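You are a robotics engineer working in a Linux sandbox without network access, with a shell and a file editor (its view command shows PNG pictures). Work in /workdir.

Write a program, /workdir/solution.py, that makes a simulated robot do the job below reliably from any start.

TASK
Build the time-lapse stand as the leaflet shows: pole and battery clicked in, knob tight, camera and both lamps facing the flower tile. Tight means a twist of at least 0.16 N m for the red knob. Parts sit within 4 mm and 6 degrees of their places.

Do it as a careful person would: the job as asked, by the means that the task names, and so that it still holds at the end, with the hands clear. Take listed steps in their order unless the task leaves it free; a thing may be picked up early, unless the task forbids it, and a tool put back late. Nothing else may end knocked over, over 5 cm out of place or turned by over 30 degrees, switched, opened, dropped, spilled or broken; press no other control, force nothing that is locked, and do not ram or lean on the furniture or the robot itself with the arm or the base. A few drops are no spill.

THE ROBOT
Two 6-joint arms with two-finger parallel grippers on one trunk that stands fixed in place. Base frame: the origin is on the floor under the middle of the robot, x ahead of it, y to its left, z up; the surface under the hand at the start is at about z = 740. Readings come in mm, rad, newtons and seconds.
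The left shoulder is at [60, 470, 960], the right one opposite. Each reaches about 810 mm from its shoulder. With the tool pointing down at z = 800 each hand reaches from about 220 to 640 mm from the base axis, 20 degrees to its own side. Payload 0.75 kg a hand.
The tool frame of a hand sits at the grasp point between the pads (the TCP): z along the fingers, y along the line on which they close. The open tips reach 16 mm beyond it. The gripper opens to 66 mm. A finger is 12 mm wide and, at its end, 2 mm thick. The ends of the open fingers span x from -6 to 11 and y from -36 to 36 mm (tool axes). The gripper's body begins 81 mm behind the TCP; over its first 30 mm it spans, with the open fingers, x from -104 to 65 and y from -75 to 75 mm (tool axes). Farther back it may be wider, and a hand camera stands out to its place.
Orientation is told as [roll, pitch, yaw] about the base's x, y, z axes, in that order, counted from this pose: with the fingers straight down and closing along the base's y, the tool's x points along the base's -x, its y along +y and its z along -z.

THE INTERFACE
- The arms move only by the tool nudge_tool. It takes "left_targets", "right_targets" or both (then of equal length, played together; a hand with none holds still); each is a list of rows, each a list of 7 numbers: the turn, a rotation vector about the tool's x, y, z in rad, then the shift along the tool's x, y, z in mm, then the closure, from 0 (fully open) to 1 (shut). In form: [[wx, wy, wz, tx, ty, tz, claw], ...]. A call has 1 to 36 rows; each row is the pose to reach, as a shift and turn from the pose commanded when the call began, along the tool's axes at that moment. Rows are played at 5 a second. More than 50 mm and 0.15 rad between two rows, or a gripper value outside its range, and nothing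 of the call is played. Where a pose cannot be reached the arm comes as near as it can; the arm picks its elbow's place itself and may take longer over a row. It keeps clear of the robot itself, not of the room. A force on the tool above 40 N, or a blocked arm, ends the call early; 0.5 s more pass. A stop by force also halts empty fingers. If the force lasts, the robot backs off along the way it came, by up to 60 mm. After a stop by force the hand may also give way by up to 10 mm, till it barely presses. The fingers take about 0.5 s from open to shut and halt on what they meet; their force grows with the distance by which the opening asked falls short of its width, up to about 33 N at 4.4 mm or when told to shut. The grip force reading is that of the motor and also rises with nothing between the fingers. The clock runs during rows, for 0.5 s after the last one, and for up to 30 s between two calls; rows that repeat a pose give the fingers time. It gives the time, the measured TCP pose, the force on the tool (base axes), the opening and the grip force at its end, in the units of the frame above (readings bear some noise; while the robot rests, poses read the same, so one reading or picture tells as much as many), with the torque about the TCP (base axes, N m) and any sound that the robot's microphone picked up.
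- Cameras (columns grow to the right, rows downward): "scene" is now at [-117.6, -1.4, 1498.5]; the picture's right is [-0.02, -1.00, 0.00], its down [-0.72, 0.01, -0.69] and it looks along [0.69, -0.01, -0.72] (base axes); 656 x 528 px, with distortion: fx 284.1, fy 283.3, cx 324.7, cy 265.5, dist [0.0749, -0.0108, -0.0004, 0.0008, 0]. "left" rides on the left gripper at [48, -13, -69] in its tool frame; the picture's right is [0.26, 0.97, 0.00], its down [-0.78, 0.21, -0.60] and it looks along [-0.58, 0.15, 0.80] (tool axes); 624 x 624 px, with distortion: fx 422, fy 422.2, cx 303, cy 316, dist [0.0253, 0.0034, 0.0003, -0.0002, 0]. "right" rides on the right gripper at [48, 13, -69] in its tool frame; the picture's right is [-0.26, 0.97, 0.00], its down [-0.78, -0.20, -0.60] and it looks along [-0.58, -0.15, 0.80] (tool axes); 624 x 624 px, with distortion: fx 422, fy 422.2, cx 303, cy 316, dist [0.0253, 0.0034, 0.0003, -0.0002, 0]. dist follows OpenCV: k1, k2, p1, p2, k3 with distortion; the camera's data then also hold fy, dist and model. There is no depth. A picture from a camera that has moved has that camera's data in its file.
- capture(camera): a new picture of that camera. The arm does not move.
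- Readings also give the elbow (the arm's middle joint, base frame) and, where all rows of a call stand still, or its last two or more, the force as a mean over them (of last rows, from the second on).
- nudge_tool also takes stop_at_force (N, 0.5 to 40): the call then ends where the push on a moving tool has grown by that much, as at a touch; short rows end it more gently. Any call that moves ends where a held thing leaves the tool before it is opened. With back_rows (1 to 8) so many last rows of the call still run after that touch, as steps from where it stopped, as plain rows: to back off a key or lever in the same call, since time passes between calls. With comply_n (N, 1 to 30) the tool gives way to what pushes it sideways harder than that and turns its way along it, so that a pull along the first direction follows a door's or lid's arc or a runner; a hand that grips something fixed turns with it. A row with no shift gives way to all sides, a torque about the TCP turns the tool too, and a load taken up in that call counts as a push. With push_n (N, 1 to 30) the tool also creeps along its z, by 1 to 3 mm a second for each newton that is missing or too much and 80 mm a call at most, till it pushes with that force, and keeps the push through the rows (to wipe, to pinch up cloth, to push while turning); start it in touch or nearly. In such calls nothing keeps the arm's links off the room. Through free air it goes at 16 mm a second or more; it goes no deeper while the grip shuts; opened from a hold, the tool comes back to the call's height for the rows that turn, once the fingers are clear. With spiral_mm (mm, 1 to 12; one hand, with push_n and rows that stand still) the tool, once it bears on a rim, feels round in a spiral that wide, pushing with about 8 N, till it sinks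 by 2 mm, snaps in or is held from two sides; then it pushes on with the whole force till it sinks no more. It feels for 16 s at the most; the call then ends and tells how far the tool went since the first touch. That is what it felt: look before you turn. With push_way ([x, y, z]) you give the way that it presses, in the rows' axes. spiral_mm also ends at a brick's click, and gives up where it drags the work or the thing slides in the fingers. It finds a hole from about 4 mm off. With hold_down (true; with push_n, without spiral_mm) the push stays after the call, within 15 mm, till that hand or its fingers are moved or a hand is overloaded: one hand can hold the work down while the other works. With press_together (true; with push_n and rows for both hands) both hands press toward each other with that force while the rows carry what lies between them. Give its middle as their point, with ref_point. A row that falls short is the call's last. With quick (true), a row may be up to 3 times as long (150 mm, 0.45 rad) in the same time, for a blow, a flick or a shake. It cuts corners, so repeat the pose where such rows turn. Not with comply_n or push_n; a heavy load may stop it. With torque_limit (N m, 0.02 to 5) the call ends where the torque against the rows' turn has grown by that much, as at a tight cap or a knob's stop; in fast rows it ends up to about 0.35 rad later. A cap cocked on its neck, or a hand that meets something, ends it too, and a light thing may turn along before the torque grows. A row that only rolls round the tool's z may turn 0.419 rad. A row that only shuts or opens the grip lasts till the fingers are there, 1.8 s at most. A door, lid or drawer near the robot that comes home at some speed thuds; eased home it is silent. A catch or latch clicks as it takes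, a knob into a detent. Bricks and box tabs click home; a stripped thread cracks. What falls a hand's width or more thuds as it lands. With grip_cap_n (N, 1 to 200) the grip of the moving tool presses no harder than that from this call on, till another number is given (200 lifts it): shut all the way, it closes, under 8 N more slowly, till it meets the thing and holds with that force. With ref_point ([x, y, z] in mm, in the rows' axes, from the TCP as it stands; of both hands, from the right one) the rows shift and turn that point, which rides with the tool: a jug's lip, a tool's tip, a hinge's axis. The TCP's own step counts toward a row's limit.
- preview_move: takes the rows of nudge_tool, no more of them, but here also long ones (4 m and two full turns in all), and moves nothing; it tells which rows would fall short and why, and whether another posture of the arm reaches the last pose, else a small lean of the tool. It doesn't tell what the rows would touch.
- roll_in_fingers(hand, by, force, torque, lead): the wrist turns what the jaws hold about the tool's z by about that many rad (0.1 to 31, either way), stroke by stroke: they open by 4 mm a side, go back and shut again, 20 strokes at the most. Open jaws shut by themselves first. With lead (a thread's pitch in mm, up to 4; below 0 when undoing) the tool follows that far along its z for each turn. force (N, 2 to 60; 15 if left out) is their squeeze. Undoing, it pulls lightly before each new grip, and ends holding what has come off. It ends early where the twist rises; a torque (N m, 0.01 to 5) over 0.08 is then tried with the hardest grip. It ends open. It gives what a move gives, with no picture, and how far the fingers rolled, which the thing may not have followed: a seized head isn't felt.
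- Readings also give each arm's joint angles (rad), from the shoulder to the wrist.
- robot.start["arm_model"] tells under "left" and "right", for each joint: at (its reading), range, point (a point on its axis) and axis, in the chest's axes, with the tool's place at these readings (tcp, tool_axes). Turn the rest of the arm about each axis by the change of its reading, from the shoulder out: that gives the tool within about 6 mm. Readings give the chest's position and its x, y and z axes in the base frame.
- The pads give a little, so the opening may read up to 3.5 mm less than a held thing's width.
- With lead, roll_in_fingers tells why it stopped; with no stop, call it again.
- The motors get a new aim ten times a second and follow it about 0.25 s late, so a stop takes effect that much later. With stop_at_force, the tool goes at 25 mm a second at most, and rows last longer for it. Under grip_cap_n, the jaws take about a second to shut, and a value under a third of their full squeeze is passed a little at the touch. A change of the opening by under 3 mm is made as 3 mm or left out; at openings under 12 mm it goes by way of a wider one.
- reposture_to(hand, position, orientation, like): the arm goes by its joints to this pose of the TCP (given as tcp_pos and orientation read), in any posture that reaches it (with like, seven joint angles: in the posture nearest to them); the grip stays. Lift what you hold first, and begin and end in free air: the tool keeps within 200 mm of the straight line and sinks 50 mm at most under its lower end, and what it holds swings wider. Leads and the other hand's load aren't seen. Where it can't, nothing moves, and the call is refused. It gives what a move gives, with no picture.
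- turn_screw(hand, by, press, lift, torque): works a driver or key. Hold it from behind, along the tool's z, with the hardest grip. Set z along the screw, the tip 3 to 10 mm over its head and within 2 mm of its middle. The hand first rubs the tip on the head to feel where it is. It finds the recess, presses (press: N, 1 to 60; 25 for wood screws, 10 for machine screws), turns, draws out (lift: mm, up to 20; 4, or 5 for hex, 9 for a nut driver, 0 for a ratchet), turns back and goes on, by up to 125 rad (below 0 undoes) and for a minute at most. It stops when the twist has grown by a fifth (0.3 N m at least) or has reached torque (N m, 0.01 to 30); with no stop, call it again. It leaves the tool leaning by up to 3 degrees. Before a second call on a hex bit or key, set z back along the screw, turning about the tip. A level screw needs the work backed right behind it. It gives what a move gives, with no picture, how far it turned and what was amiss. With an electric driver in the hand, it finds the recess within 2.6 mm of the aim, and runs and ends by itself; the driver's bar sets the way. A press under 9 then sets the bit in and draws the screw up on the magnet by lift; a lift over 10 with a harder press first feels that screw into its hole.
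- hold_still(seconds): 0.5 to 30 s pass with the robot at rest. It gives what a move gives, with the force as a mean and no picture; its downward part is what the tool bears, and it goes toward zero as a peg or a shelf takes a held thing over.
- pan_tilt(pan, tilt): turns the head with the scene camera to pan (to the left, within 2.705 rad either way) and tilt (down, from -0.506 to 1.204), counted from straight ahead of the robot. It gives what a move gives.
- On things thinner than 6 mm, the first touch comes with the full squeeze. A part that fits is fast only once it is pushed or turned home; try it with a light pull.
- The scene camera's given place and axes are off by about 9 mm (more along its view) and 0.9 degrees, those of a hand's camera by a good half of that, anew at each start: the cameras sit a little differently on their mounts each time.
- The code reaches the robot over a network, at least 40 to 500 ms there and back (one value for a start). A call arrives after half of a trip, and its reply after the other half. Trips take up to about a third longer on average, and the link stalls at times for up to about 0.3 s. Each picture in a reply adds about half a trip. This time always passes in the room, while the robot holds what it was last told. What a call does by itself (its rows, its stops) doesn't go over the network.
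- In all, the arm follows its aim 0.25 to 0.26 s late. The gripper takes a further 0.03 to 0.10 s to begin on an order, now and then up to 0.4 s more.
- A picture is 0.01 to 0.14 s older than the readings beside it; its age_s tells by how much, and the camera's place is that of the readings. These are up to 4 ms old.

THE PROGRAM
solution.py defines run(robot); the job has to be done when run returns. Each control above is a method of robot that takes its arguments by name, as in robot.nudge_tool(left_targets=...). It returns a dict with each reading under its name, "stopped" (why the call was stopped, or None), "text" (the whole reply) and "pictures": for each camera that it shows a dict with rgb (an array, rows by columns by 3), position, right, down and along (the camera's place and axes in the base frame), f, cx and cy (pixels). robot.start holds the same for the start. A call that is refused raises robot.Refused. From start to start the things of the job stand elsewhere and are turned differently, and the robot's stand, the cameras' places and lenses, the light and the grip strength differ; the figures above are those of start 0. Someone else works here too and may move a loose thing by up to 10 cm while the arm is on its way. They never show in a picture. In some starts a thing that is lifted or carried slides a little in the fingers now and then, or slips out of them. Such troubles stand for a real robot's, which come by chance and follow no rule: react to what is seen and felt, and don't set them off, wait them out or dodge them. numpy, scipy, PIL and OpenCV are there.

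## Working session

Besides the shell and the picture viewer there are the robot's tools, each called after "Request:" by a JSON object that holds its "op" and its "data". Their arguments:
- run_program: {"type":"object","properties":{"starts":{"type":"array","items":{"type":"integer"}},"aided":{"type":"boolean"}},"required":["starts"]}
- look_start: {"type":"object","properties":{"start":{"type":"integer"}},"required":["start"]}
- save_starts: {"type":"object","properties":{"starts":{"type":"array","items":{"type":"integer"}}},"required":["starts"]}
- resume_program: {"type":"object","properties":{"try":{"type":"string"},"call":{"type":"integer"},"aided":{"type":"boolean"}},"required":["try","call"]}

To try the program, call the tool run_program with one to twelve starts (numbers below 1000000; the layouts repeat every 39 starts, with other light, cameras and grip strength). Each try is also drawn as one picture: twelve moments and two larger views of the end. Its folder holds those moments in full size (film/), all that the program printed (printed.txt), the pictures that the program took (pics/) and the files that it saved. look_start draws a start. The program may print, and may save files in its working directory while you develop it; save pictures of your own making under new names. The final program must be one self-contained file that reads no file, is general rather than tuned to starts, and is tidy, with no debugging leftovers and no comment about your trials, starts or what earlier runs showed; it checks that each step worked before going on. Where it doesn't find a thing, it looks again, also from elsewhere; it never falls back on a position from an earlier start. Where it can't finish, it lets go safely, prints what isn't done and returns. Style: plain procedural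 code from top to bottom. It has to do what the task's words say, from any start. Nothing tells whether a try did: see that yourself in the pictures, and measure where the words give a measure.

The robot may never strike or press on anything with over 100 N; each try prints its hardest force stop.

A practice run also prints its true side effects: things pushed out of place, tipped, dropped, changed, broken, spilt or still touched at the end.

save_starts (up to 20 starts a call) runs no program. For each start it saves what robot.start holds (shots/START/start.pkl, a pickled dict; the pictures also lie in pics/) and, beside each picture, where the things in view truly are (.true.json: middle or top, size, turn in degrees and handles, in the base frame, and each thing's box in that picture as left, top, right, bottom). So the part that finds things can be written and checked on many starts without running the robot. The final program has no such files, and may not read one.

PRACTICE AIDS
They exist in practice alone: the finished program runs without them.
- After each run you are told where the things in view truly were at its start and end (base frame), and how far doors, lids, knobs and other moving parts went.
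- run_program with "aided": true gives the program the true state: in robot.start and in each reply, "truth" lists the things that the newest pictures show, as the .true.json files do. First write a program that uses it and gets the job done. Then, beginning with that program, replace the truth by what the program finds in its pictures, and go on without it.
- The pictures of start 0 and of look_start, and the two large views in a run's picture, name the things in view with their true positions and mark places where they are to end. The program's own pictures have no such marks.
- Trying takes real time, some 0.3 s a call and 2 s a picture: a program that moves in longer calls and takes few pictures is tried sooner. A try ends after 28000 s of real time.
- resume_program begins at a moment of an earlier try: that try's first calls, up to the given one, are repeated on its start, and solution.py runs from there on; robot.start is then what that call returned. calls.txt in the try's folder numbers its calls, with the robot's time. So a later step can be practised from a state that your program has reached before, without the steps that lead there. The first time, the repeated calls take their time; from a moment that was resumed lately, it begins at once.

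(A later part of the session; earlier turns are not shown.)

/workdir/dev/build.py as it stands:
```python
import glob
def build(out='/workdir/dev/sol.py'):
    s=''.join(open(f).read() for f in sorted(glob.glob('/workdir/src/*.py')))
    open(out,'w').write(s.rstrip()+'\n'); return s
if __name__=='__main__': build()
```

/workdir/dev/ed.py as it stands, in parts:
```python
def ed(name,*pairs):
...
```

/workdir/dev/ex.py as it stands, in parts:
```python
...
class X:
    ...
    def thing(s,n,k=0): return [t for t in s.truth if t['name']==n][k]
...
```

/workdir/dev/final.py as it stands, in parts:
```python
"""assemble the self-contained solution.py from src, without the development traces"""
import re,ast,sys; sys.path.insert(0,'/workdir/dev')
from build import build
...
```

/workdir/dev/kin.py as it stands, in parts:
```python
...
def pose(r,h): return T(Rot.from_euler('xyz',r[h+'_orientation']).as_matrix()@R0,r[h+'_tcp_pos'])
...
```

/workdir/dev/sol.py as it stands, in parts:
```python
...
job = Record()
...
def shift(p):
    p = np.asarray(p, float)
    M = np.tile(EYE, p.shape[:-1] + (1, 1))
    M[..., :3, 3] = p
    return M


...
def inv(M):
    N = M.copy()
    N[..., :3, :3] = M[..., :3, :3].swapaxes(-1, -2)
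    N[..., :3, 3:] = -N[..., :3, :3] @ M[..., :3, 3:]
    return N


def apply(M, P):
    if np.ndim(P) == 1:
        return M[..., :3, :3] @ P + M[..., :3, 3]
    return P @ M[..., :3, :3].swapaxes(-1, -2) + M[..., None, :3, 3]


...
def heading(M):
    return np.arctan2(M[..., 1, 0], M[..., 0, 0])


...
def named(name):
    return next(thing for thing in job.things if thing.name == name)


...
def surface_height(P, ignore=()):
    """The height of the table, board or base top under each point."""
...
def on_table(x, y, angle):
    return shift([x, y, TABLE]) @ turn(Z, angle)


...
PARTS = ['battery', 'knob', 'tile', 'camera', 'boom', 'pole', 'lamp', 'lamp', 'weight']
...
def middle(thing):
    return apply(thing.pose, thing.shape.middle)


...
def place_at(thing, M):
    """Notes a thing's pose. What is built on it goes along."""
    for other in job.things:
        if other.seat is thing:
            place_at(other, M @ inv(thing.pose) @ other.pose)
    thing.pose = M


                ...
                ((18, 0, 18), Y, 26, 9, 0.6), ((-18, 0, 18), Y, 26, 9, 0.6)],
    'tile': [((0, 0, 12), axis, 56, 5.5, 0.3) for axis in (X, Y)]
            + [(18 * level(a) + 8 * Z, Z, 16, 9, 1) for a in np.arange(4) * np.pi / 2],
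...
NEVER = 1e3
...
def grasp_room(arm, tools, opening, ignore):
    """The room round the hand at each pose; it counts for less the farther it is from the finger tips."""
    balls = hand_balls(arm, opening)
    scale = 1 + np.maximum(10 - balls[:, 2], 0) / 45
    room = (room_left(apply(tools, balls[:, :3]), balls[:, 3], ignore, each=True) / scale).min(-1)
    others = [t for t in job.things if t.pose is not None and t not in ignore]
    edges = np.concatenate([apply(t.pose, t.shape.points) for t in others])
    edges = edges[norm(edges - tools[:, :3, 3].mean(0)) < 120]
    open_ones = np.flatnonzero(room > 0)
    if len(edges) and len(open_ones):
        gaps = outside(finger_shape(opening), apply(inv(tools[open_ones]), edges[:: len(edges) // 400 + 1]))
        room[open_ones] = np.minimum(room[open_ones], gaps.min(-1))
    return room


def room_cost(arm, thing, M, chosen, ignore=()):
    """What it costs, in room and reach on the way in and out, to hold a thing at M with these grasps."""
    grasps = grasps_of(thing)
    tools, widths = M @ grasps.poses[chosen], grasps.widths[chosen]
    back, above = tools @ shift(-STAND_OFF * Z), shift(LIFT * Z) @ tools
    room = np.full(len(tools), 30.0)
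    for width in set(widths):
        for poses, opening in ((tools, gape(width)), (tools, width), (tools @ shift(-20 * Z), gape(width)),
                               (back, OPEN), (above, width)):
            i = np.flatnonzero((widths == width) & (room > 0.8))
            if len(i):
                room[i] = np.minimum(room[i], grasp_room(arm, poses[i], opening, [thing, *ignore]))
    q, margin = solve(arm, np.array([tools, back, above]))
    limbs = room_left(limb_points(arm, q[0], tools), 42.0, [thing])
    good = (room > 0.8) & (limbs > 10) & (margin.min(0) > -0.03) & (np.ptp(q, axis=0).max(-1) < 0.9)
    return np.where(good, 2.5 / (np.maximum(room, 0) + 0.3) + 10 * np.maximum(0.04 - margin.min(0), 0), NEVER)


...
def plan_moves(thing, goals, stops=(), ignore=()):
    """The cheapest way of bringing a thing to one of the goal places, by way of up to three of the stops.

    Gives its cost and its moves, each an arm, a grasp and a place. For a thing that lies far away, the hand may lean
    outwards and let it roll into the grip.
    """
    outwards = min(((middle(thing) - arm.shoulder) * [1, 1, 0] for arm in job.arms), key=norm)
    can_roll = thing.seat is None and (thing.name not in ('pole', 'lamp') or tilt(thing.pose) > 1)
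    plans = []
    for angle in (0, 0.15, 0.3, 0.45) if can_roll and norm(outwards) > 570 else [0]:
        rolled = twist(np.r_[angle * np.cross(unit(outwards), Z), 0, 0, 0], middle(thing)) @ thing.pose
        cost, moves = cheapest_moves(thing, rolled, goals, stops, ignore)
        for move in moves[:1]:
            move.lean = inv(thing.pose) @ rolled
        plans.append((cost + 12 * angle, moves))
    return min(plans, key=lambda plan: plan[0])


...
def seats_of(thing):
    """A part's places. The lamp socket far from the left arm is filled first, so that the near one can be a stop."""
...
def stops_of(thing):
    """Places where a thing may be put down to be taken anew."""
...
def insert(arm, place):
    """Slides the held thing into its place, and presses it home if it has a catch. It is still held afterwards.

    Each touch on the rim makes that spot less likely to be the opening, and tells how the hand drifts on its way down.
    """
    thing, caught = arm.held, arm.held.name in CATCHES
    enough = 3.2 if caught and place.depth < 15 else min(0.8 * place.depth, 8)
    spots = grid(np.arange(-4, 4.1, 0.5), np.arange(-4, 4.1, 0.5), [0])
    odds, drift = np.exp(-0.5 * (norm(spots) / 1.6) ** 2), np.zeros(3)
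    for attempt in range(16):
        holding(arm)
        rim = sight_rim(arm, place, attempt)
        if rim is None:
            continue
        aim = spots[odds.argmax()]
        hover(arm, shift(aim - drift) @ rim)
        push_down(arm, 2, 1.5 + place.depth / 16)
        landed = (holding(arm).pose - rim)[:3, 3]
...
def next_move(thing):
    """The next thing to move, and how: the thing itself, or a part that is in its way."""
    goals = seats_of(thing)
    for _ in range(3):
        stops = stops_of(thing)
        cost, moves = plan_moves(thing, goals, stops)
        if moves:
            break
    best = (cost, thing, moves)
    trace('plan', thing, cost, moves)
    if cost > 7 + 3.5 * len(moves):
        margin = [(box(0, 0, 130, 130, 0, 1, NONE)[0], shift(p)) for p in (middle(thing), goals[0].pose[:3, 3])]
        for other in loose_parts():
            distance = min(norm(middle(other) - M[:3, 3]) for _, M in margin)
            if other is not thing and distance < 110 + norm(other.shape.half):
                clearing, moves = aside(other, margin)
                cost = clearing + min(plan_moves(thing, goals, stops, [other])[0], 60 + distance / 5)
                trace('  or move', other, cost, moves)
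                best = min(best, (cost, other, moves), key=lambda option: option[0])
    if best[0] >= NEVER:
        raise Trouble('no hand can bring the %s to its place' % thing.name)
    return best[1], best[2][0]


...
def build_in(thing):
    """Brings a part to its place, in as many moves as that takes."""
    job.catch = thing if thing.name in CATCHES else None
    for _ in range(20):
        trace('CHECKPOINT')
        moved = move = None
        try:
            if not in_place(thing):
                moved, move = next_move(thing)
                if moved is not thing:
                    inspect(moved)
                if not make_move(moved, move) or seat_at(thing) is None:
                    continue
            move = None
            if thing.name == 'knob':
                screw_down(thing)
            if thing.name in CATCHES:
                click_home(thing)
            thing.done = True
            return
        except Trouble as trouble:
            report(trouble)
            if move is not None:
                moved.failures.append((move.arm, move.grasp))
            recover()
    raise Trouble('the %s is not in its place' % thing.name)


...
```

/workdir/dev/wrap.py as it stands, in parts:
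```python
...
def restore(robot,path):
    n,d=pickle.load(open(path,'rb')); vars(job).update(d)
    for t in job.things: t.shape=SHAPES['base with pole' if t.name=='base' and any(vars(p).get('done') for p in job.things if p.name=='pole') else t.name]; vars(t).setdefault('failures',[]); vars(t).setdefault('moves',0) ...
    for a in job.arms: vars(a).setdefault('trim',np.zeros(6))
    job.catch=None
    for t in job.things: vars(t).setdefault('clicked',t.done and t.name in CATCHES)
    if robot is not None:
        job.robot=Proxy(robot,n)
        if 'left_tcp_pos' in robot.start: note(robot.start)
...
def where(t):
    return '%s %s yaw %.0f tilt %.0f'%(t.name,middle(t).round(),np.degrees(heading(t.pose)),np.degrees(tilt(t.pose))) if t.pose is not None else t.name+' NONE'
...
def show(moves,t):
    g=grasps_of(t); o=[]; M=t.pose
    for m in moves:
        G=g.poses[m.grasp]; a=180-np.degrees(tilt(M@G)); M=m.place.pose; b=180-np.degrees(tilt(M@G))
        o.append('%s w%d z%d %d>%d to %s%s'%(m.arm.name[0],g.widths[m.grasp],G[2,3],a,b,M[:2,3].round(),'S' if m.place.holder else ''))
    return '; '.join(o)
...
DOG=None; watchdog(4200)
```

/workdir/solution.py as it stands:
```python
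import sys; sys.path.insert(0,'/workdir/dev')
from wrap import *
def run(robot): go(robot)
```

```bash
cd /workdir; cat src/62_calibrate.py src/64_survey.py src/85_walking.py; sed -n '/^def edge_match/,$p' src/50_vision.py
```

```text
# ---------------------------------------------------------------- calibrating the arms

def sight(view, thing, wide):
    """Fits a known thing in one view whose own place is in doubt by up to wide rad."""
    local = inv(view.pose) @ thing.pose
    P, along = sharp_edges(thing.shape, local, view, blockers(view, [thing])[:1])
    if len(P) < 20:
        return None
    steps = np.arange(-wide, wide + 1e-6, 0.012)
    turns = grid(steps, steps, np.linspace(-0.7, 0.7, 5) * wide)
    match = edge_match(view, P, along, turn(turns) @ local)
    fits = []
    for _ in range(3):
        best = turns[match.argmax()]
        match[norm(turns - best) < 0.03] = -1
        loose = changed(view, pose=view.pose @ turn(-best), slack=np.diag(np.repeat([0.05, 20.0], 3) ** 2))
        result = fit(thing.shape, thing.pose, [loose], [1e-4] * 6, [thing], (7, 5, 3, 2, 1.2, 0.8))
        fits.append((result.score * result.amount ** 0.3, result.score, inv(loose.pose) @ result.parts[0].pose))
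        if result.score > 0.85:
            break
    _, score, local = max(fits, key=lambda f: f[0])
    return Record(q=view.q, local=local, score=score)


def on_table(x, y, angle):
    return shift([x, y, TABLE]) @ turn(Z, angle)


def calibrate(base):
    """Finds both arms' errors and the base's pose from all sightings of the base."""
    def misses(x):
        out = [x[3:] / np.tile(CALIBRATION_SPREAD, 2)]
        for arm, errors in zip(job.arms, x[3:].reshape(2, -1)):
            if arm.sightings:
                cameras = tool_pose(arm, np.array([s.q for s in arm.sightings]), errors) @ arm.mount
                seen = cameras @ np.array([s.local for s in arm.sightings])
                out.append((untwist(inv(on_table(*x[:3])) @ seen) / np.repeat([0.004, 1.2], 3)).ravel())
        return np.concatenate(out)

    start = np.r_[base.pose[:2, 3], heading(base.pose), job.arms[0].errors, job.arms[1].errors]
    scale = np.r_[5, 5, 0.01, np.tile(CALIBRATION_SPREAD, 2)]
    x = least_squares(misses, start, x_scale=scale, loss='soft_l1', f_scale=2.5).x
    base.pose = on_table(*x[:3])
    for arm, errors in zip(job.arms, x[3:].reshape(2, -1)):
        arm.errors = errors
        arm.goal = tool_pose(arm, arm.aim)
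        arm.doubt = (0.005, 1.5) if len(arm.sightings) > 3 else (0.03, 6.0)


# ---------------------------------------------------------------- looking round

PARTS = ['battery', 'knob', 'tile', 'camera', 'boom', 'pole', 'lamp', 'lamp', 'weight']
# The least edge score and surface score at which a fit is believed.
LEAST = {'pole': (0.5, 0.0), 'lamp board': (0.45, 0.4), 'weight': (0.62, 0.25), 'tile': (0.68, 0.25),
         'camera': (0.62, 0.25), 'leaflet': (0.6, 0.2)}


def middle(thing):
    return apply(thing.pose, thing.shape.middle)


def free_arm(point):
    """The nearer arm, or the other one if that holds something."""
    arm = job.arms[int(point[1] < 0)]
    return arm if arm.held is None else other_arm(arm)


def look(arm, target, distance, earlier=(), lowest=0.9, bend=0.0):
    """Takes a picture of the target, from above or unlike the earlier ones. bend values unlike joint angles."""
    target = np.asarray(target, float)
    if arm.held is None and arm.opening < OPEN - 3:
        set_opening(arm, OPEN)
    for scale in (1, 1.25, 0.8, 1.6, 2):
        q, ways = viewpoints(arm, target, distance * scale, lowest)
        if len(q):
            break
    else:
        raise Trouble('the %s camera has no free view of %s' % (arm.name, target.round()))
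    unlike = [norm(ways - unit(target - v.pivot)) + bend * norm((q - v.q) * [2, 2, 2, 1, 1, 0.5]) for v in earlier]
    worth = (np.min(unlike, 0) if earlier else -2 * ways[:, 2]) - 0.1 * np.abs(q - arm.q).max(1)
    travel(arm, q[worth.argmax()])
    return snapshot(arm)


def look_round(arm, target, distance, count, earlier=(), lowest=0.9):
    views = list(earlier)
    for _ in range(count):
        views.append(look(arm, target, distance, views, lowest))
    return views


def believed(thing, result):
    score, skin = LEAST.get(thing.name, (0.68, 0.35))
    return (result is not None and result.amount > 12 and result.score > score
            and (result.skin >= skin or result.score > 0.88 and result.amount > 40))


def measure(thing, views, spread=(0.06, 3.0)):
    """Fits a thing near where it is thought to be. Gives the fit, or None if the thing is not there."""
    spread = np.repeat(spread, 3)
    if RESTS[thing.name] is FLAT or thing.seat is not None:
        spread[[0, 1, 5]] = 0.004, 0.004, 0.8
    result = fit(thing.shape, thing.pose, views, spread, [thing])
    result.skin = skin_score(thing, result)
    job.last_fit = (result.score, result.skin, result.amount)
    return result if believed(thing, result) else None


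def place_at(thing, M):
    """Notes a thing's pose. What is built on it goes along."""
    for other in job.things:
        if other.seat is thing:
            place_at(other, M @ inv(thing.pose) @ other.pose)
    thing.pose = M


def calibrate_arm(arm, base):
    """Measures the camera's mount and the arm's errors from views of the base in many postures."""
    views = [snapshot(arm), look(arm, [490, 20 * arm.side, TABLE], 450)]
    find_mount(arm, views)
    learn_table_colour(arm, views)
    del views[0]
    for attempt in range(18):
        locate_view(views[-1])
        if base.pose is None:
            result = search(base, views[-1:], np.array([490, 0]), 260)
            base.pose = result.pose if result is not None and result.score > 0.6 else None
        sighting = base.pose is not None and sight(views[-1], base, 0.13 if len(arm.sightings) < 3 else 0.05)
        views[-1].maps.clear()
        if sighting and sighting.score > 0.75:
            arm.sightings.append(sighting)
            calibrate(base)
        elif not job.arms[0].sightings:
            base.pose = None
        if len(arm.sightings) == 7:
            break
        if base.pose is None:
            views.append(look(arm, [490, 0, TABLE], 450, views))
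        else:
            views.append(look(arm, middle(base), 300 + 50 * (attempt % 2), views, 0.75, 3.0))
    if len(arm.sightings) < 4:
        raise Trouble('the base was not seen well by the %s camera' % arm.name)
    return views


def table_edge(views):
    """How far ahead the table begins."""
    top, seen = evidence(views, TOP, ())
    weights = np.minimum(seen[0, 70:-70, :75], 1)
    profile = (top[0, 70:-70, :75] * weights).sum(0) / (weights.sum(0) + 5)
    return CORNER[0] + CELL * (np.convolve(profile, [1] * 8 + [-1] * 8, 'valid').argmax() + 7.5)


def survey():
    """Calibrates both arms and finds every thing on the table."""
    job.things = [Record(name=name, shape=SHAPES[name], pose=None, seat=None, last=None, failures=[], moves=0,
                         clicked=False, done=False) for name in ['base', 'lamp board', 'boom board', 'leaflet'] + PARTS]
    for arm in job.arms:
        relax(arm, afresh=True)
        park(arm)
    of_side = {}
    for arm in job.arms:
        of_base = calibrate_arm(arm, named('base'))
        y = 270 * arm.side
        views = look_round(arm, [470, y, TABLE], 400, 3) + [look(arm, [x, y, TABLE], 380) for x in (630, 360)]
        travel(arm, solve(arm, shift([330, 200 * arm.side, 1100]) @ turn(Z, -0.3 * arm.side) @ turn(Y, np.pi - 0.3))[0])
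        of_side[arm.side] = views + [snapshot(arm), of_base[-7]]
        park(arm)
    both = of_side[1] + of_side[-1]
    for view in both:
        locate_view(view)
    job.edge = table_edge(both)
    for thing in job.things[1:]:
        side = -1 if thing.name in ('boom board', 'tile', 'camera', 'boom') else 1
        thing.last = np.array([470, 280 * side, TABLE])
        if thing.name == 'leaflet':
            result = search(thing, both)
        else:
            result = search(thing, of_side[side], thing.last, 220 if 'board' in thing.name else 400)
        trace('survey', thing.name, result and (result.score, result.skin, result.amount))
        if believed(thing, result):
            thing.pose = result.pose
    if named('leaflet').pose is not None:
        job.back = 860
    if all(t.pose is not None for t in job.things[1:3]):
        job.centre, job.width = (middle(job.things[1]) + middle(job.things[2]))[1] / 2, 650
    job.floor, job.first_heading = TABLE, heading(named('base').pose)
    for thing in job.things:
        if thing.pose is None and thing.name != 'leaflet':
            with suppress(Trouble):
                find(thing)
        trace('found', thing)


# ---------------------------------------------------------------- drawing the base nearer

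# Points of the base as complex numbers: the sockets by which it can be pulled, the places that the hands have to
# reach, with the distance from a shoulder up to which that is easy, where the right wrist can be when it brings the
# boom, and the outline.
HANDLES, BOOM_WRIST = np.array([65j, 102 - 40j, -102 - 40j]), np.array([195j, -65j])
WORK, EASY = np.array([65j, 117j, 78 + 65j, 102 - 40j, -102 - 40j, -40j]), np.array([530, 590, 590, 590, 590, 590])
OUTLINE = np.concatenate([np.linspace(a, b, 9) for a, b in ((125 + 95j, 95j - 125), (95j - 125, -125 - 95j))] * 2)
OUTLINE[18:] *= -1


def spots(centre, angle, points):
    P = centre[..., None] + np.exp(1j * angle)[..., None] * points
    return np.stack([P.real, P.imag, np.full(P.shape, TABLE)], -1)


def shoulder_distance(P):
    return np.minimum(*[norm((P - arm.shoulder)[..., :2]) for arm in job.arms])


def remoteness(centre, angle):
    """How hard the work is to reach with the base here. Turning it far from how it stood counts, too."""
    beyond = np.maximum(shoulder_distance(spots(centre, angle, WORK)) - EASY, 0) / 40
    wrist = norm((spots(centre, angle, BOOM_WRIST) - job.arms[1].shoulder)[..., :2]).min(-1)
    turned = np.abs(np.angle(np.exp(1j * (angle - job.first_heading))))
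    return (beyond ** 1.5).sum(-1) + (np.maximum(wrist - 555, 0) / 15) ** 1.5 + 60 * np.maximum(turned - 0.3, 0)


def pulls(centre, angle, cost, fixed, loose):
    """Where straight pulls at each handle take the base from each given place, step by step, and what they cost."""
    ways = np.exp(2j * np.pi * np.arange(36) / 36)
    centre, angle, cost, handle, way = np.broadcast_arrays(*[a[:, None, None] for a in (centre, angle, cost)],
                                                           HANDLES[:, None], ways)
    least = np.minimum(look_up(fixed, spots(centre, angle, OUTLINE)), 9)
    distance = shoulder_distance(spots(centre, angle, handle[..., None]))[..., 0]
    cost = cost + 0.6 + (np.maximum(distance - 600, 0) / 60) ** 2
    steps, hits = [], np.zeros((len(loose),) + cost.shape, bool)
    for _ in range(24):
        lever = handle * np.exp(1j * angle)
        angle = angle + 10 * (lever.conj() * way).imag / (np.abs(lever) ** 2 + 80 ** 2)
        centre = centre + lever + 10 * way - handle * np.exp(1j * angle)
        P = spots(centre, angle, OUTLINE)
        cost = cost + 0.01 + NEVER * (look_up(fixed, P) < least - 2).any(-1)
        hits |= np.array([(look_up(gaps, P) < 12).any(-1) for gaps in loose], bool).reshape(hits.shape)
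        steps.append((centre, angle, cost + 1.5 * hits.sum(0)))
    return [np.stack(values, -1) for values in zip(*steps)]


def plan_pull(base):
    """The first of up to two pulls that make the work easier to reach: arm, grasp and the base's way; or None."""
    centre, angle = np.array([complex(*base.pose[:2, 3])]), heading(base.pose)[None]
    fixed = floor_plan(solids_of([t for t in job.things if t.name not in PARTS and t is not base]))
    loose = [floor_plan(solids_of([t]), False) for t in loose_parts() if norm(middle(t) - middle(base)) < 330]
    centres, angles, costs = [a[0] for a in pulls(centre, angle, np.zeros(1), fixed, loose)]
    totals = (costs + remoteness(centres, angles)).ravel()
    tried = np.unique(np.r_[np.argsort(totals)[:30], some(np.flatnonzero(costs.ravel() < NEVER), 150)])
    further = pulls(*[a.ravel()[tried] for a in (centres, angles, costs)], fixed, loose)
    totals[tried] = np.minimum(totals[tried], (further[2] + remoteness(*further[:2])).reshape(len(tried), -1).min(1))
    grasps, barred = grasps_of(base), {}
    for best in np.argsort(totals)[:300]:
        if totals[best] > remoteness(centre, angle)[0] - 0.5:
            break
        h, w, last = np.unravel_index(best, costs.shape)
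        way = np.array([on_table(c.real, c.imag, a) for c, a in zip(centres[h, w, :last + 1], angles[h, w])])
        chosen = np.flatnonzero(np.abs(grasps.poses[:, 0, 3] - HANDLES[h].real) < 40)
        options = []
        for arm in job.arms:
            cost = reach_cost(arm, np.r_[base.pose[None], way][:, None] @ grasps.poses[chosen])[0].max(0)
            if (h, arm.name) not in barred:
                barred[h, arm.name] = room_cost(arm, base, base.pose, chosen) + penalty(base, arm, grasps)[chosen]
            closing = base.pose[:2, :3] @ grasps.poses[chosen, :3, 1].T
            cost += barred[h, arm.name] + 1.5 * (1 - np.abs(level(w * np.pi / 18)[:2] @ closing))
            if cost.min() < NEVER:
                cost[cost < NEVER] += room_cost(arm, base, way[-1], chosen[cost < NEVER], riders(base))
            options.append(Record(cost=cost.min(), arm=arm, grasp=chosen[cost.argmin()], way=way))
        pull = min(options, key=lambda option: option.cost)
        if pull.cost < 5:
            trace('pull', base, remoteness(centre, angle)[0], totals[best], h, pull.arm.name, pull.cost, way[-1][:2, 3], np.degrees(heading(way[-1])))
            return pull
    return None


def drag(base, pull):
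    """Slides the base along a way by one of its sockets, with as much force as it takes to keep to that way."""
    arm, planned = pull.arm, base.pose
    grip = close_on(arm, base, pull.grasp)
    tools = base.pose @ inv(planned) @ pull.way @ inv(grip)
    tools[:, 2, 3] += arm.goal[2, 3] - tools[0, 2, 3]
    along = unit(tools[-1, :3, 3] - arm.goal[:3, 3])
    force = 6 * along
    for M, near in [(M, 12) for M in tools[1:-1:2]] + [(tools[-1], 4)]:
        for _ in range(6):
            stopped = play(arm, [bent_by(arm, solve(arm, M)[0], force)], 8.0)
            behind, now = (M - tool_pose(arm))[:3, 3] * [1, 1, 0], tool_pose(arm) @ grip
            if not stopped:
                place_at(base, on_table(*now[:2, 3], heading(now)))
            trace('drag', force, behind, (M - tool_pose(arm))[2, 3], arm.force, arm.opening)
            force = force + 0.2 * behind
            if stopped or behind @ along < near or norm(force) > 22:
                break
        if stopped or norm(force) > 22:
            break
    relax(arm)
    let_go(arm)


def bring_near(base):
    """Draws the base towards the robot till the hands reach all of it, moving aside what lies in its way."""
    for _ in range(9):
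        pull = plan_pull(base)
        if pull is None:
            return
        swept = [(base.shape.solids[0], M) for M in pull.way]
        gaps = floor_plan(swept, False)
        in_way = [t for t in loose_parts() if look_up(gaps, apply(t.pose, t.shape.points)).min() < 10]
        try:
            if in_way:
                set_aside(min(in_way, key=lambda t: aside(t, swept)[0]), swept)
            else:
                drag(base, pull)
        except Trouble as trouble:
            report(trouble)
            base.failures.append((pull.arm, pull.grasp))
            recover()
        with suppress(Trouble):
            inspect(base)
def edge_match(view, P, along, poses, blur=4):
    """How well edge points lie on the picture's edges at each of many poses in the camera's frame."""
    pixels = project(view, apply(poses, P))
    way = project(view, apply(poses, P + along)) - pixels
    layer = np.round(np.arctan2(way[..., 0], -way[..., 1]) * 12 / np.pi).astype(int) % 12
    inside = in_picture(view, pixels, 0)
    u, v = np.moveaxis(np.round(pixels).astype(int), -1, 0) * inside
    return (edge_map(view, blur)[layer, v, u] * inside).mean(-1, dtype=float)


def sharp_edges(shape, M, view, shapes, count=120):
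    P, along, weights = visible_edges(shape, M, view, shapes)
    chosen = some(np.flatnonzero(weights > 0.4), count)
    return P[chosen], along[chosen]


def find_mount(arm, views):
    """Measures how the camera sits on the hand, from the edges of the open fingers."""
    shape, start = finger_shape(OPEN), inv(arm.camera)
    fixed = [changed(v, pose=EYE, pivot=np.zeros(3), slack=1e-9 * np.eye(6)) for v in views]
    poses = shift(grid(*[np.arange(-12, 12.1, 1.5)] * 2, np.arange(-21, 22, 3))) @ start
    match = sum(edge_match(v, *sharp_edges(shape, start, v, []), poses) for v in views)
    fits = [fit(shape, poses[i], fixed, [0.002] * 3 + [6] * 3, shapes=[]) for i in np.argsort(-match)[:3]]
    arm.mount = inv(max(fits, key=lambda f: f.score).pose)


def viewpoints(arm, target, distance, lowest=0.8):
    """Joint readings from which the camera has the target in plain sight, and the directions in which it looks."""
    count = 900
    around, spin = job.random.uniform(-np.pi, np.pi, (2, count))
    down = np.arcsin(job.random.uniform(np.sin(lowest), 1, count))
    cameras = (shift(target) @ turn(Z, around) @ turn(Y, np.pi / 2 + down) @ turn(Z, spin)
               @ shift(-distance * Z) @ turn(X, -0.19))
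    tools = cameras @ inv(arm.mount)
    q, margin = solve(arm, tools)
    keep = np.flatnonzero((margin > 0.06) & (tools[:, 2, 2] < -0.3) & (np.abs(q[:, 3]) < 1.7) & (q[:, 4] > 0.4))
    for thing in job.things:
        if thing.pose is not None and outside(thing.shape, apply(inv(thing.pose), target)) > 12:
            local = inv(thing.pose)
            keep = keep[~hidden(thing.shape, apply(local, target), apply(local, cameras[keep, :3, 3]), 6)]
    keep = keep[clearance(arm, q[keep], arm.opening, [arm.held], load_points(arm)) > 22]
    return q[keep], unit(target - cameras[keep, :3, 3])
```

```bash
cd /workdir; cat dev/ed.py; for d in runs/058* runs/059* runs/060*; do echo "$(basename $d) $(awk '/closed/{if(n>3)printf "%s:%d ",w,n; n=0} /grip /{w=$3} /hover/{n++}' $d/log.txt)"; done; echo; for d in runs/058* runs/059* runs/060*; do echo "$(basename $d) $(awk '/checkpoint/{n++} /DONE/{printf "%s:%d ",$3,n; n=0}' $d/log.txt) $(grep checkpoint $d/log.txt | tail -1 | cut -d' ' -f4-)"; done
```

```text
def ed(name,*pairs):
    import glob
    p=glob.glob('/workdir/src/'+name+'*')[0] if name[0].isdigit() else '/workdir/'+name; s=open(p).read()
    for a,b in zip(pairs[::2],pairs[1::2]):
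        if isinstance(a,tuple):
            i=s.index(a[0]); j=s.index(a[1],i) if a[1] else len(s); s=s[:i]+b+s[j:]
        else:
            assert s.count(a)==1,(name,s.count(a),a); s=s.replace(a,b)
    open(p,'w').write(s)
058_start13 
058_start2 
058_start42 
058_start45 
058_start47 
058_start57 
058_start69 
058_start77 
059_start39 
059_start48 
059_start50 
059_start51 
059_start53 
059_start54 
059_start55 
059_start69 
060_start56 
060_start58 
060_start59 lamp:4 pole:6 
060_start60 tile:16 
060_start61 
060_start62 
060_start63 
060_start64 lamp:4 pole:4 

058_start13 battery:2 tile:1 lamp:1 lamp:2 pole:1 boom:1 knob:12 camera:1 weight:1  cpu 121 wall 1549 sim 1728
058_start2 battery:3 tile:1 lamp:3 lamp:2 pole:1 boom:2 knob:1 camera:1 weight:2  cpu 131 wall 1568 sim 1791
058_start42 battery:4 tile:1 lamp:1 lamp:3 pole:1 boom:2 knob:1 camera:1 weight:1  cpu 118 wall 1230 sim 1270
058_start45 battery:4 tile:1 lamp:3 lamp:1 pole:4 boom:1 knob:2 camera:1 weight:1  cpu 133 wall 1384 sim 1463
058_start47 battery:2 tile:1 lamp:2 lamp:3 pole:1 boom:1 knob:1 camera:1 weight:1  cpu 110 wall 1256 sim 1298
058_start57 battery:4 tile:1 lamp:2 lamp:2 pole:1 boom:1 knob:1 camera:1 weight:1  cpu 141 wall 1345 sim 1394
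058_start69 battery:2 tile:1 lamp:1 lamp:1 pole:1 boom:2  cpu 221 wall 1934 sim 2007
058_start77 battery:5 tile:1 lamp:2 lamp:2 pole:1 boom:2 knob:1 camera:1 weight:1  cpu 146 wall 1394 sim 1422
059_start39 battery:3 tile:1 lamp:2 lamp:3 pole:1 boom:1 knob:2 camera:2 weight:1  cpu 91 wall 1243 sim 1243
059_start48 battery:2 tile:2 lamp:2 lamp:3 pole:1 boom:2 knob:1 camera:6 weight:1  cpu 110 wall 1455 sim 1499
059_start50 battery:2 tile:1 lamp:2 lamp:1 pole:1 boom:1 knob:1 camera:1 weight:1  cpu 81 wall 1224 sim 1158
059_start51 battery:1 tile:1 lamp:3 lamp:2 pole:1 boom:1 knob:3 camera:1 weight:1  cpu 96 wall 1376 sim 1361
059_start53 battery:2 tile:1 lamp:2 lamp:1 pole:1 boom:1 knob:2 camera:1 weight:2  cpu 109 wall 1705 sim 1841
059_start54 battery:2 tile:1 lamp:1 lamp:1 pole:1 boom:1 knob:2 camera:2 weight:2  cpu 101 wall 1289 sim 1209
059_start55 battery:2 tile:1 lamp:2 lamp:1 pole:1 boom:1 knob:2 camera:1 weight:3  cpu 89 wall 1169 sim 1114
059_start69 battery:9 tile:1 lamp:2 lamp:2 pole:3 boom:1 knob:1 camera:3 weight:1  cpu 149 wall 1859 sim 1951
060_start56 battery:1 tile:1 lamp:2 lamp:2 pole:1 boom:1 knob:6 camera:1 weight:2  cpu 90 wall 1081 sim 1322
060_start58 battery:1 tile:1 lamp:2 lamp:2 pole:1 boom:1 knob:1 camera:1 weight:1  cpu 76 wall 885 sim 1093
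060_start59 battery:4 tile:1 lamp:1 lamp:2 pole:1 boom:1 knob:2 camera:2 weight:1  cpu 96 wall 1255 sim 1629
060_start60 battery:13 tile:2 lamp:2 lamp:1 pole:1 boom:1 knob:1 camera:1 weight:1  cpu 135 wall 1457 sim 1783
060_start61 battery:1 tile:1 lamp:1 lamp:1 pole:1 boom:1 knob:5 camera:1 weight:3  cpu 96 wall 1079 sim 1343
060_start62 battery:4 tile:1 lamp:3 lamp:2 pole:8 boom:1 knob:1 camera:1 weight:1  cpu 130 wall 1200 sim 1461
060_start63 battery:1 tile:1 lamp:2 lamp:2 pole:1 boom:1 knob:1 camera:1 weight:2  cpu 76 wall 1006 sim 1272
060_start64 battery:4 tile:2 lamp:1 lamp:1 pole:1 boom:1 knob:3 camera:1 weight:2  cpu 109 wall 1239 sim 1494
```

```bash
cd /workdir; for r in 060_start62 059_start69 059_start48; do echo "== $r"; grep -E "plan|or move|TROUBLE|DONE|put down|pull" runs/$r/log.txt | sed "s/  */ /g" | cut -c1-170 | awk -v r=$r '(r=="060_start62"&&/DONE lamp/){n++} (r=="060_start62"&&n>=2&&!d){print; if(/DONE pole/)d=1} (r=="059_start69"&&!d){print; if(/DONE battery/)d=1} (r=="059_start48"&&/DONE knob/){k=1} (r=="059_start48"&&k&&!d){print; if(/DONE camera/)d=1}'; done
```

```text
== 060_start62
[348] DONE lamp [260. 133. 814.] yaw -0 tilt 0
[352] plan pole [319. 502. 750.] yaw -73 tilt 91 1000.0 []
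[352] or move boom [ 418. -154. 764.] yaw -89 tilt 1 103.21 r w32 z19 0>0 to [ 499. -434.]
[352] or move weight [309. 394. 756.] yaw -135 tilt 1 85.52 l w38 z19 0>0 to [531. 495.]
[369] put down weight [-0.5 0.1 0. -2.4 -0.3 -1.5]
[376] plan pole [319. 503. 751.] yaw -47 tilt 91 13.53 l w16 z157 0>0 to [232. 361.]; l w26 z90 37>52 to [364. 37.]S
[389] put down pole [-0.1 0.2 -0. -1.4 -1. 3.7]
[396] plan pole [287. 425. 753.] yaw 132 tilt 91 1000.0 []
[396] or move boom [ 418. -154. 764.] yaw -89 tilt 1 103.27 r w32 z19 0>0 to [ 397. -414.]
[414] put down boom [-0.3 0.8 -0.1 -3.7 -1. -0.6]
[421] plan pole [287. 424. 752.] yaw 130 tilt 91 1000.0 []
[421] TROUBLE no hand can bring the pole to its place
[429] plan pole [287. 424. 753.] yaw 134 tilt 90 14.9 l w16 z157 14>0 to [340. 568.]; l w26 z90 37>52 to [364. 37.]S
[442] put down pole [ 0.2 0.3 0.1 -1.3 -0.1 -0.3]
[449] plan pole [391. 501. 750.] yaw -80 tilt 91 15.51 l w26 z59 0>0 to [459. 565.]; l w26 z90 37>52 to [364. 37.]S
[464] put down pole [-0.2 0.1 -0.1 -0.6 -0.4 -0.7]
[471] plan pole [413. 495. 750.] yaw -135 tilt 90 15.82 l w26 z59 0>0 to [400. 590.]; l w26 z90 37>52 to [364. 37.]S
[471] or move weight [530. 494. 749.] yaw 34 tilt 0 20.34 l w38 z19 0>0 to [559. 425.]
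[485] put down pole [-0.2 0.4 0.1 -2.4 -0.3 -1.5]
[492] plan pole [412. 505. 751.] yaw 122 tilt 89 10.57 l w16 z152 21>67 to [364. 37.]S
[492] or move weight [531. 495. 749.] yaw 34 tilt 0 15.1 l w38 z19 0>0 to [556. 463.]
[518] DONE pole [363. 37. 847.] yaw 180 tilt 0
== 059_start69
[67] pull base [460. 92. 763.] yaw -91 tilt 0 22.82 1.95 0 left 1.74 [320.1 92.8] -91.2
[89] pull base [318. 93. 763.] yaw -92 tilt 0 4.86 1.24 1 right 1.06 [311. 66.1] -88.45
[111] plan battery [444. 414. 756.] yaw -170 tilt 90 1000.0 []
[111] or move knob [367. 338. 757.] yaw 102 tilt 1 85.77 l w35 z27 8>7 to [513. 258.]
[111] or move boom [429. -87. 764.] yaw 92 tilt 1 82.25 r w32 z19 0>0 to [ 515. -382.]
[111] or move pole [506. 436. 831.] yaw -90 tilt 0 84.91 l w26 z76 67>22 to [530. 99.]
[111] or move lamp [423. 341. 799.] yaw -90 tilt 0 82.6 l w18 z58 67>12 to [500. 131.]
[111] or move lamp [504. 342. 798.] yaw -90 tilt 0 85.84 l w13 z94 63>21 to [541. 21.]
[111] or move weight [339. 401. 756.] yaw 3 tilt 1 85.95 l w38 z19 1>0 to [461. 240.]
[129] put down boom [-0.3 0.4 0. -0.9 -0.9 -1.4]
[136] plan battery [444. 414. 756.] yaw -170 tilt 91 1000.0 []
[136] or move knob [367. 338. 757.] yaw 102 tilt 1 85.55 l w35 z24 23>22 to [529. 137.]
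[136] or move pole [506. 436. 831.] yaw -90 tilt 0 84.92 l w26 z97 52>37 to [290. 491.]
[136] or move lamp [423. 341. 799.] yaw -90 tilt 0 82.09 l w18 z58 67>12 to [293. 462.]
[136] or move lamp [503. 341. 799.] yaw -90 tilt 0 85.72 l w13 z94 63>21 to [604. 492.]
[136] or move weight [339. 401. 756.] yaw 3 tilt 1 86.27 l w38 z19 1>0 to [498. 244.]
[156] put down lamp [-0.1 0.3 -0.3 -3.1 -0.1 1.7]
[163] plan battery [443. 414. 756.] yaw -170 tilt 91 1000.0 []
[163] or move knob [366. 338. 757.] yaw 101 tilt 1 85.35 l w35 z26 7>7 to [284. 325.]
[163] or move pole [506. 436. 831.] yaw -90 tilt 0 85.12 l w26 z96 67>22 to [511. 71.]
[163] or move lamp [503. 341. 799.] yaw -90 tilt 0 86.0 l w13 z94 63>21 to [551. 136.]
[163] or move weight [339. 402. 756.] yaw 3 tilt 0 85.95 l w38 z19 0>0 to [498. 228.]
[185] put down pole [ 0.4 0.3 -0.3 -2.4 -0.1 -2.6]
[192] plan battery [443. 415. 757.] yaw -170 tilt 90 1000.0 []
[192] or move knob [366. 338. 757.] yaw 101 tilt 1 85.45 l w35 z26 6>7 to [260. 261.]
[192] or move pole [475. 151. 753.] yaw 67 tilt 90 101.95 l w26 z123 0>0 to [676. 522.]
[192] or move lamp [502. 342. 799.] yaw -90 tilt 1 85.85 l w13 z93 68>14 to [585. 552.]
[192] or move weight [338. 402. 756.] yaw 3 tilt 1 85.9 l w38 z19 0>0 to [284. 311.]
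[209] put down knob [ 0.4 0.4 -0.3 -1.5 2.2 1.9]
[216] plan battery [443. 415. 756.] yaw -169 tilt 89 1000.0 []
[216] or move pole [475. 151. 753.] yaw 67 tilt 90 101.95 l w26 z123 0>0 to [532. 142.]
[216] or move lamp [502. 342. 799.] yaw -90 tilt 0 85.88 l w13 z95 56>28 to [584. 480.]
[216] or move weight [338. 402. 756.] yaw 2 tilt 1 86.43 l w38 z19 1>0 to [575. 512.]
[239] put down lamp [-0.2 0.7 0.5 -2.2 -0.3 -1.6]
[246] plan battery [442. 414. 756.] yaw -170 tilt 91 1000.0 []
[246] or move pole [477. 148. 753.] yaw -137 tilt 90 101.73 l w26 z131 0>0 to [494. 97.]
[246] or move lamp [561. 530. 758.] yaw -59 tilt 81 97.88 l w18 z58 13>12 to [566. 172.]
[246] or move weight [338. 402. 756.] yaw 3 tilt 1 85.53 l w38 z19 0>0 to [359. 258.]
[266] put down weight [ 0.3 0.4 0.1 -3.9 1.2 -0.2]
[275] plan battery [442. 414. 756.] yaw -169 tilt 90 14.17 l w56 z19 0>0 to [370. 398.]; l w56 z36 44>44 to [379. -9.]S
[275] or move pole [477. 148. 754.] yaw -111 tilt 91 17.79 l w26 z131 2>0 to [526. 51.]
[275] or move lamp [562. 529. 757.] yaw -43 tilt 82 18.79 l w18 z62 8>9 to [547. 550.]
[291] put down battery [ 0.3 0.2 -0.2 -3.4 0.3 1. ]
[300] plan battery [384. 408. 757.] yaw 113 tilt 90 11.57 l w56 z30 37>52 to [375. 422.]; l w26 z29 22>22 to [379. -9.]S
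[313] put down battery [ 0.1 0.1 0.1 -0.6 0.3 -0.3]
[320] plan battery [373. 425. 762.] yaw -35 tilt 1 4.94 l w26 z29 22>22 to [379. -9.]S
[350] DONE battery [379. -9. 778.] yaw 91 tilt 0
== 059_start48
[625] DONE knob [430. 76. 935.] yaw -70 tilt 0
[629] plan camera [ 660. -252. 756.] yaw 106 tilt 1 13.11 r w56 z36 30>30 to [ 382. -141.]; l w56 z30 45>44 to [434. 182.]S
[645] put down camera [ 0.2 0.2 0.2 1.4 0.7 -0.5]
[653] plan camera [ 383. -140. 764.] yaw -174 tilt 0 8.32 l w56 z30 45>44 to [434. 182.]S
[654] TROUBLE no free way for the left arm
[662] plan camera [ 383. -139. 764.] yaw -174 tilt 1 9.62 l w56 z29 51>52 to [434. 182.]S
[662] TROUBLE no free way for the left arm
[670] plan camera [ 383. -139. 764.] yaw -174 tilt 0 10.91 l w56 z30 45>44 to [434. 182.]S
[672] TROUBLE no free way for the left arm
[680] plan camera [ 383. -140. 764.] yaw -174 tilt 1 10.91 r w40 z36 7>7 to [324. -19.]; l w56 z35 7>7 to [434. 182.]S
[695] put down camera [-0.1 0. 0.2 -1.3 -0.1 0. ]
[702] plan camera [322. -20. 758.] yaw -94 tilt 0 6.8 l w56 z36 7>7 to [434. 182.]S
[727] DONE camera [433. 182. 913.] yaw 178 tilt 0
```

```bash
cd /workdir; rm -rf /tmp/src_060; cp -r src /tmp/src_060; cat > /tmp/e1.py <<'E'
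import sys; sys.path.insert(0,'/workdir/dev')
from ed import ed
ed('64','''    """Notes a thing's pose. What is built on it goes along."""
''','''    """Notes a thing's pose. A board always lies flat on the table. What is built on a thing goes along."""
    if 'board' in thing.name:
        M = on_table(*M[:2, 3], heading(M))
''',
'''                         clicked=False, done=False) for name in ['base', 'lamp board', 'boom board', 'leaflet'] + PARTS]
''','''                         least_room=0.8, clicked=False, done=False)
                  for name in ['base', 'lamp board', 'boom board', 'leaflet'] + PARTS]
''')
ed('70',"'tile': [((0, 0, 12), axis, 56, 5.5, 0.3)","'tile': [((0, 0, 12.5), axis, 56, 5, 0.3)",
"np.flatnonzero(room > 0)\n","np.flatnonzero(room > -2)\n",
"(widths == width) & (room > 0.8))","(widths == width) & (room > thing.least_room))",
"    good = (room > 0.8) & (limbs","    good = (room > thing.least_room) & (limbs",
'''    plans = []
    for angle''','''    corners = apply(thing.pose, thing.shape.corners)
    sunk = np.clip((surface_height(corners) - corners[:, 2]).max(), 0, 4)
    start, plans = shift(sunk * Z) @ thing.pose, []
    for angle''',
"middle(thing)) @ thing.pose\n        cost, moves","middle(thing)) @ start\n        cost, moves",
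"move.lean = inv(thing.pose) @ rolled","move.lean = inv(start) @ rolled")
ed('90','''    """The next thing to move, and how: the thing itself, or a part that is in its way."""
''','''    """The next thing to move, and how: the thing itself, or a part that is in its way.

    If no single part is to blame, the fingers may come a little nearer to other things the next time.
    """
''',
'''    if best[0] >= NEVER:
''','''    if best[0] > 60:
        thing.least_room = max(thing.least_room - 0.7, -2)
    if best[0] >= NEVER:
''',
"    for _ in range(20):\n        trace('CHECK","    for _ in range(30):\n        trace('CHECK")
ed('80',"for attempt in range(16):","for attempt in range(10):")
ed('dev/wrap.py',"vars(t).setdefault('moves',0);","vars(t).setdefault('moves',0); vars(t).setdefault('least_room',0.8);")
E
python /tmp/e1.py && python dev/final.py && cat > /tmp/t2.py <<'E'
import sys,os,glob; sys.path.insert(0,'/workdir/dev'); os.chdir('/tmp')
from wrap import *
import wrap
class R:
    n=0
    def trace(s,*a): pass
for run,name,cks in (('060_start60','battery',(98,115,241)),('059_start69','battery',None),('060_start62','pole',None)):
    allc=sorted(int(p.split('_')[-1][:-4]) for p in glob.glob('/workdir/runs/%s/ck_*.pkl'%run))
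    if cks is None: cks=[c for c in allc if (100<c<250 if name=='battery' else 345<c<425)]
    for ck in cks:
        restore(None,'/workdir/runs/%s/ck_%d.pkl'%(run,ck)); job.robot=R()
        b=named('lamp board'); z=b.pose[2,3]
        place_at(b,b.pose)
        t=named(name); c,m=plan_moves(t,seats_of(t),stops_of(t))
        print(run,ck,'board z %.1f'%z,where(t),round(float(c),1),show(m,t))
wrap.DOG.cancel()
E
timeout 500 python /tmp/t2.py
```

```text
2368 lines -> /workdir/dev/final_solution.py
060_start60 98 board z 742.3 battery [416. 347. 756.] yaw 105 tilt 89 13.2 l w36 z18 29>30 to [300. 477.]; l w56 z36 44>45 to [380. -27.]S
060_start60 115 board z 742.3 battery [415. 345. 756.] yaw 105 tilt 91 12.5 l w36 z18 28>29 to [591. 169.]; l w56 z26 52>37 to [380. -26.]S
060_start60 241 board z 742.3 battery [415. 345. 756.] yaw 105 tilt 91 8.1 l w56 z36 46>44 to [382. -27.]S
059_start69 107 board z 742.6 battery [446. 416. 756.] yaw -170 tilt 90 1000.0 
059_start69 132 board z 742.6 battery [444. 414. 756.] yaw -170 tilt 90 1000.0 
059_start69 159 board z 742.6 battery [444. 414. 756.] yaw -170 tilt 90 12.3 l w36 z18 15>14 to [481.  83.]; l w56 z26 52>37 to [379.  -9.]S
059_start69 188 board z 742.6 battery [443. 415. 756.] yaw -170 tilt 90 6.4 l w56 z26 52>37 to [379.  -9.]S
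059_start69 212 board z 742.6 battery [444. 415. 757.] yaw -169 tilt 89 6.4 l w56 z26 51>37 to [379.  -9.]S
059_start69 242 board z 741.7 battery [442. 414. 756.] yaw -170 tilt 90 6.4 l w56 z26 52>37 to [379.  -9.]S
060_start62 348 board z 739.8 pole [318. 503. 750.] yaw -147 tilt 89 8.1 l w26 z77 44>44 to [364.  37.]S
060_start62 372 board z 739.7 pole [319. 503. 750.] yaw -66 tilt 91 8.5 l w26 z97 38>52 to [364.  37.]S
060_start62 392 board z 739.5 pole [290. 424. 753.] yaw -178 tilt 90 7.8 l w26 z90 37>52 to [364.  37.]S
060_start62 417 board z 739.5 pole [287. 425. 753.] yaw 132 tilt 91 9.5 l w26 z97 40>52 to [364.  37.]S
```

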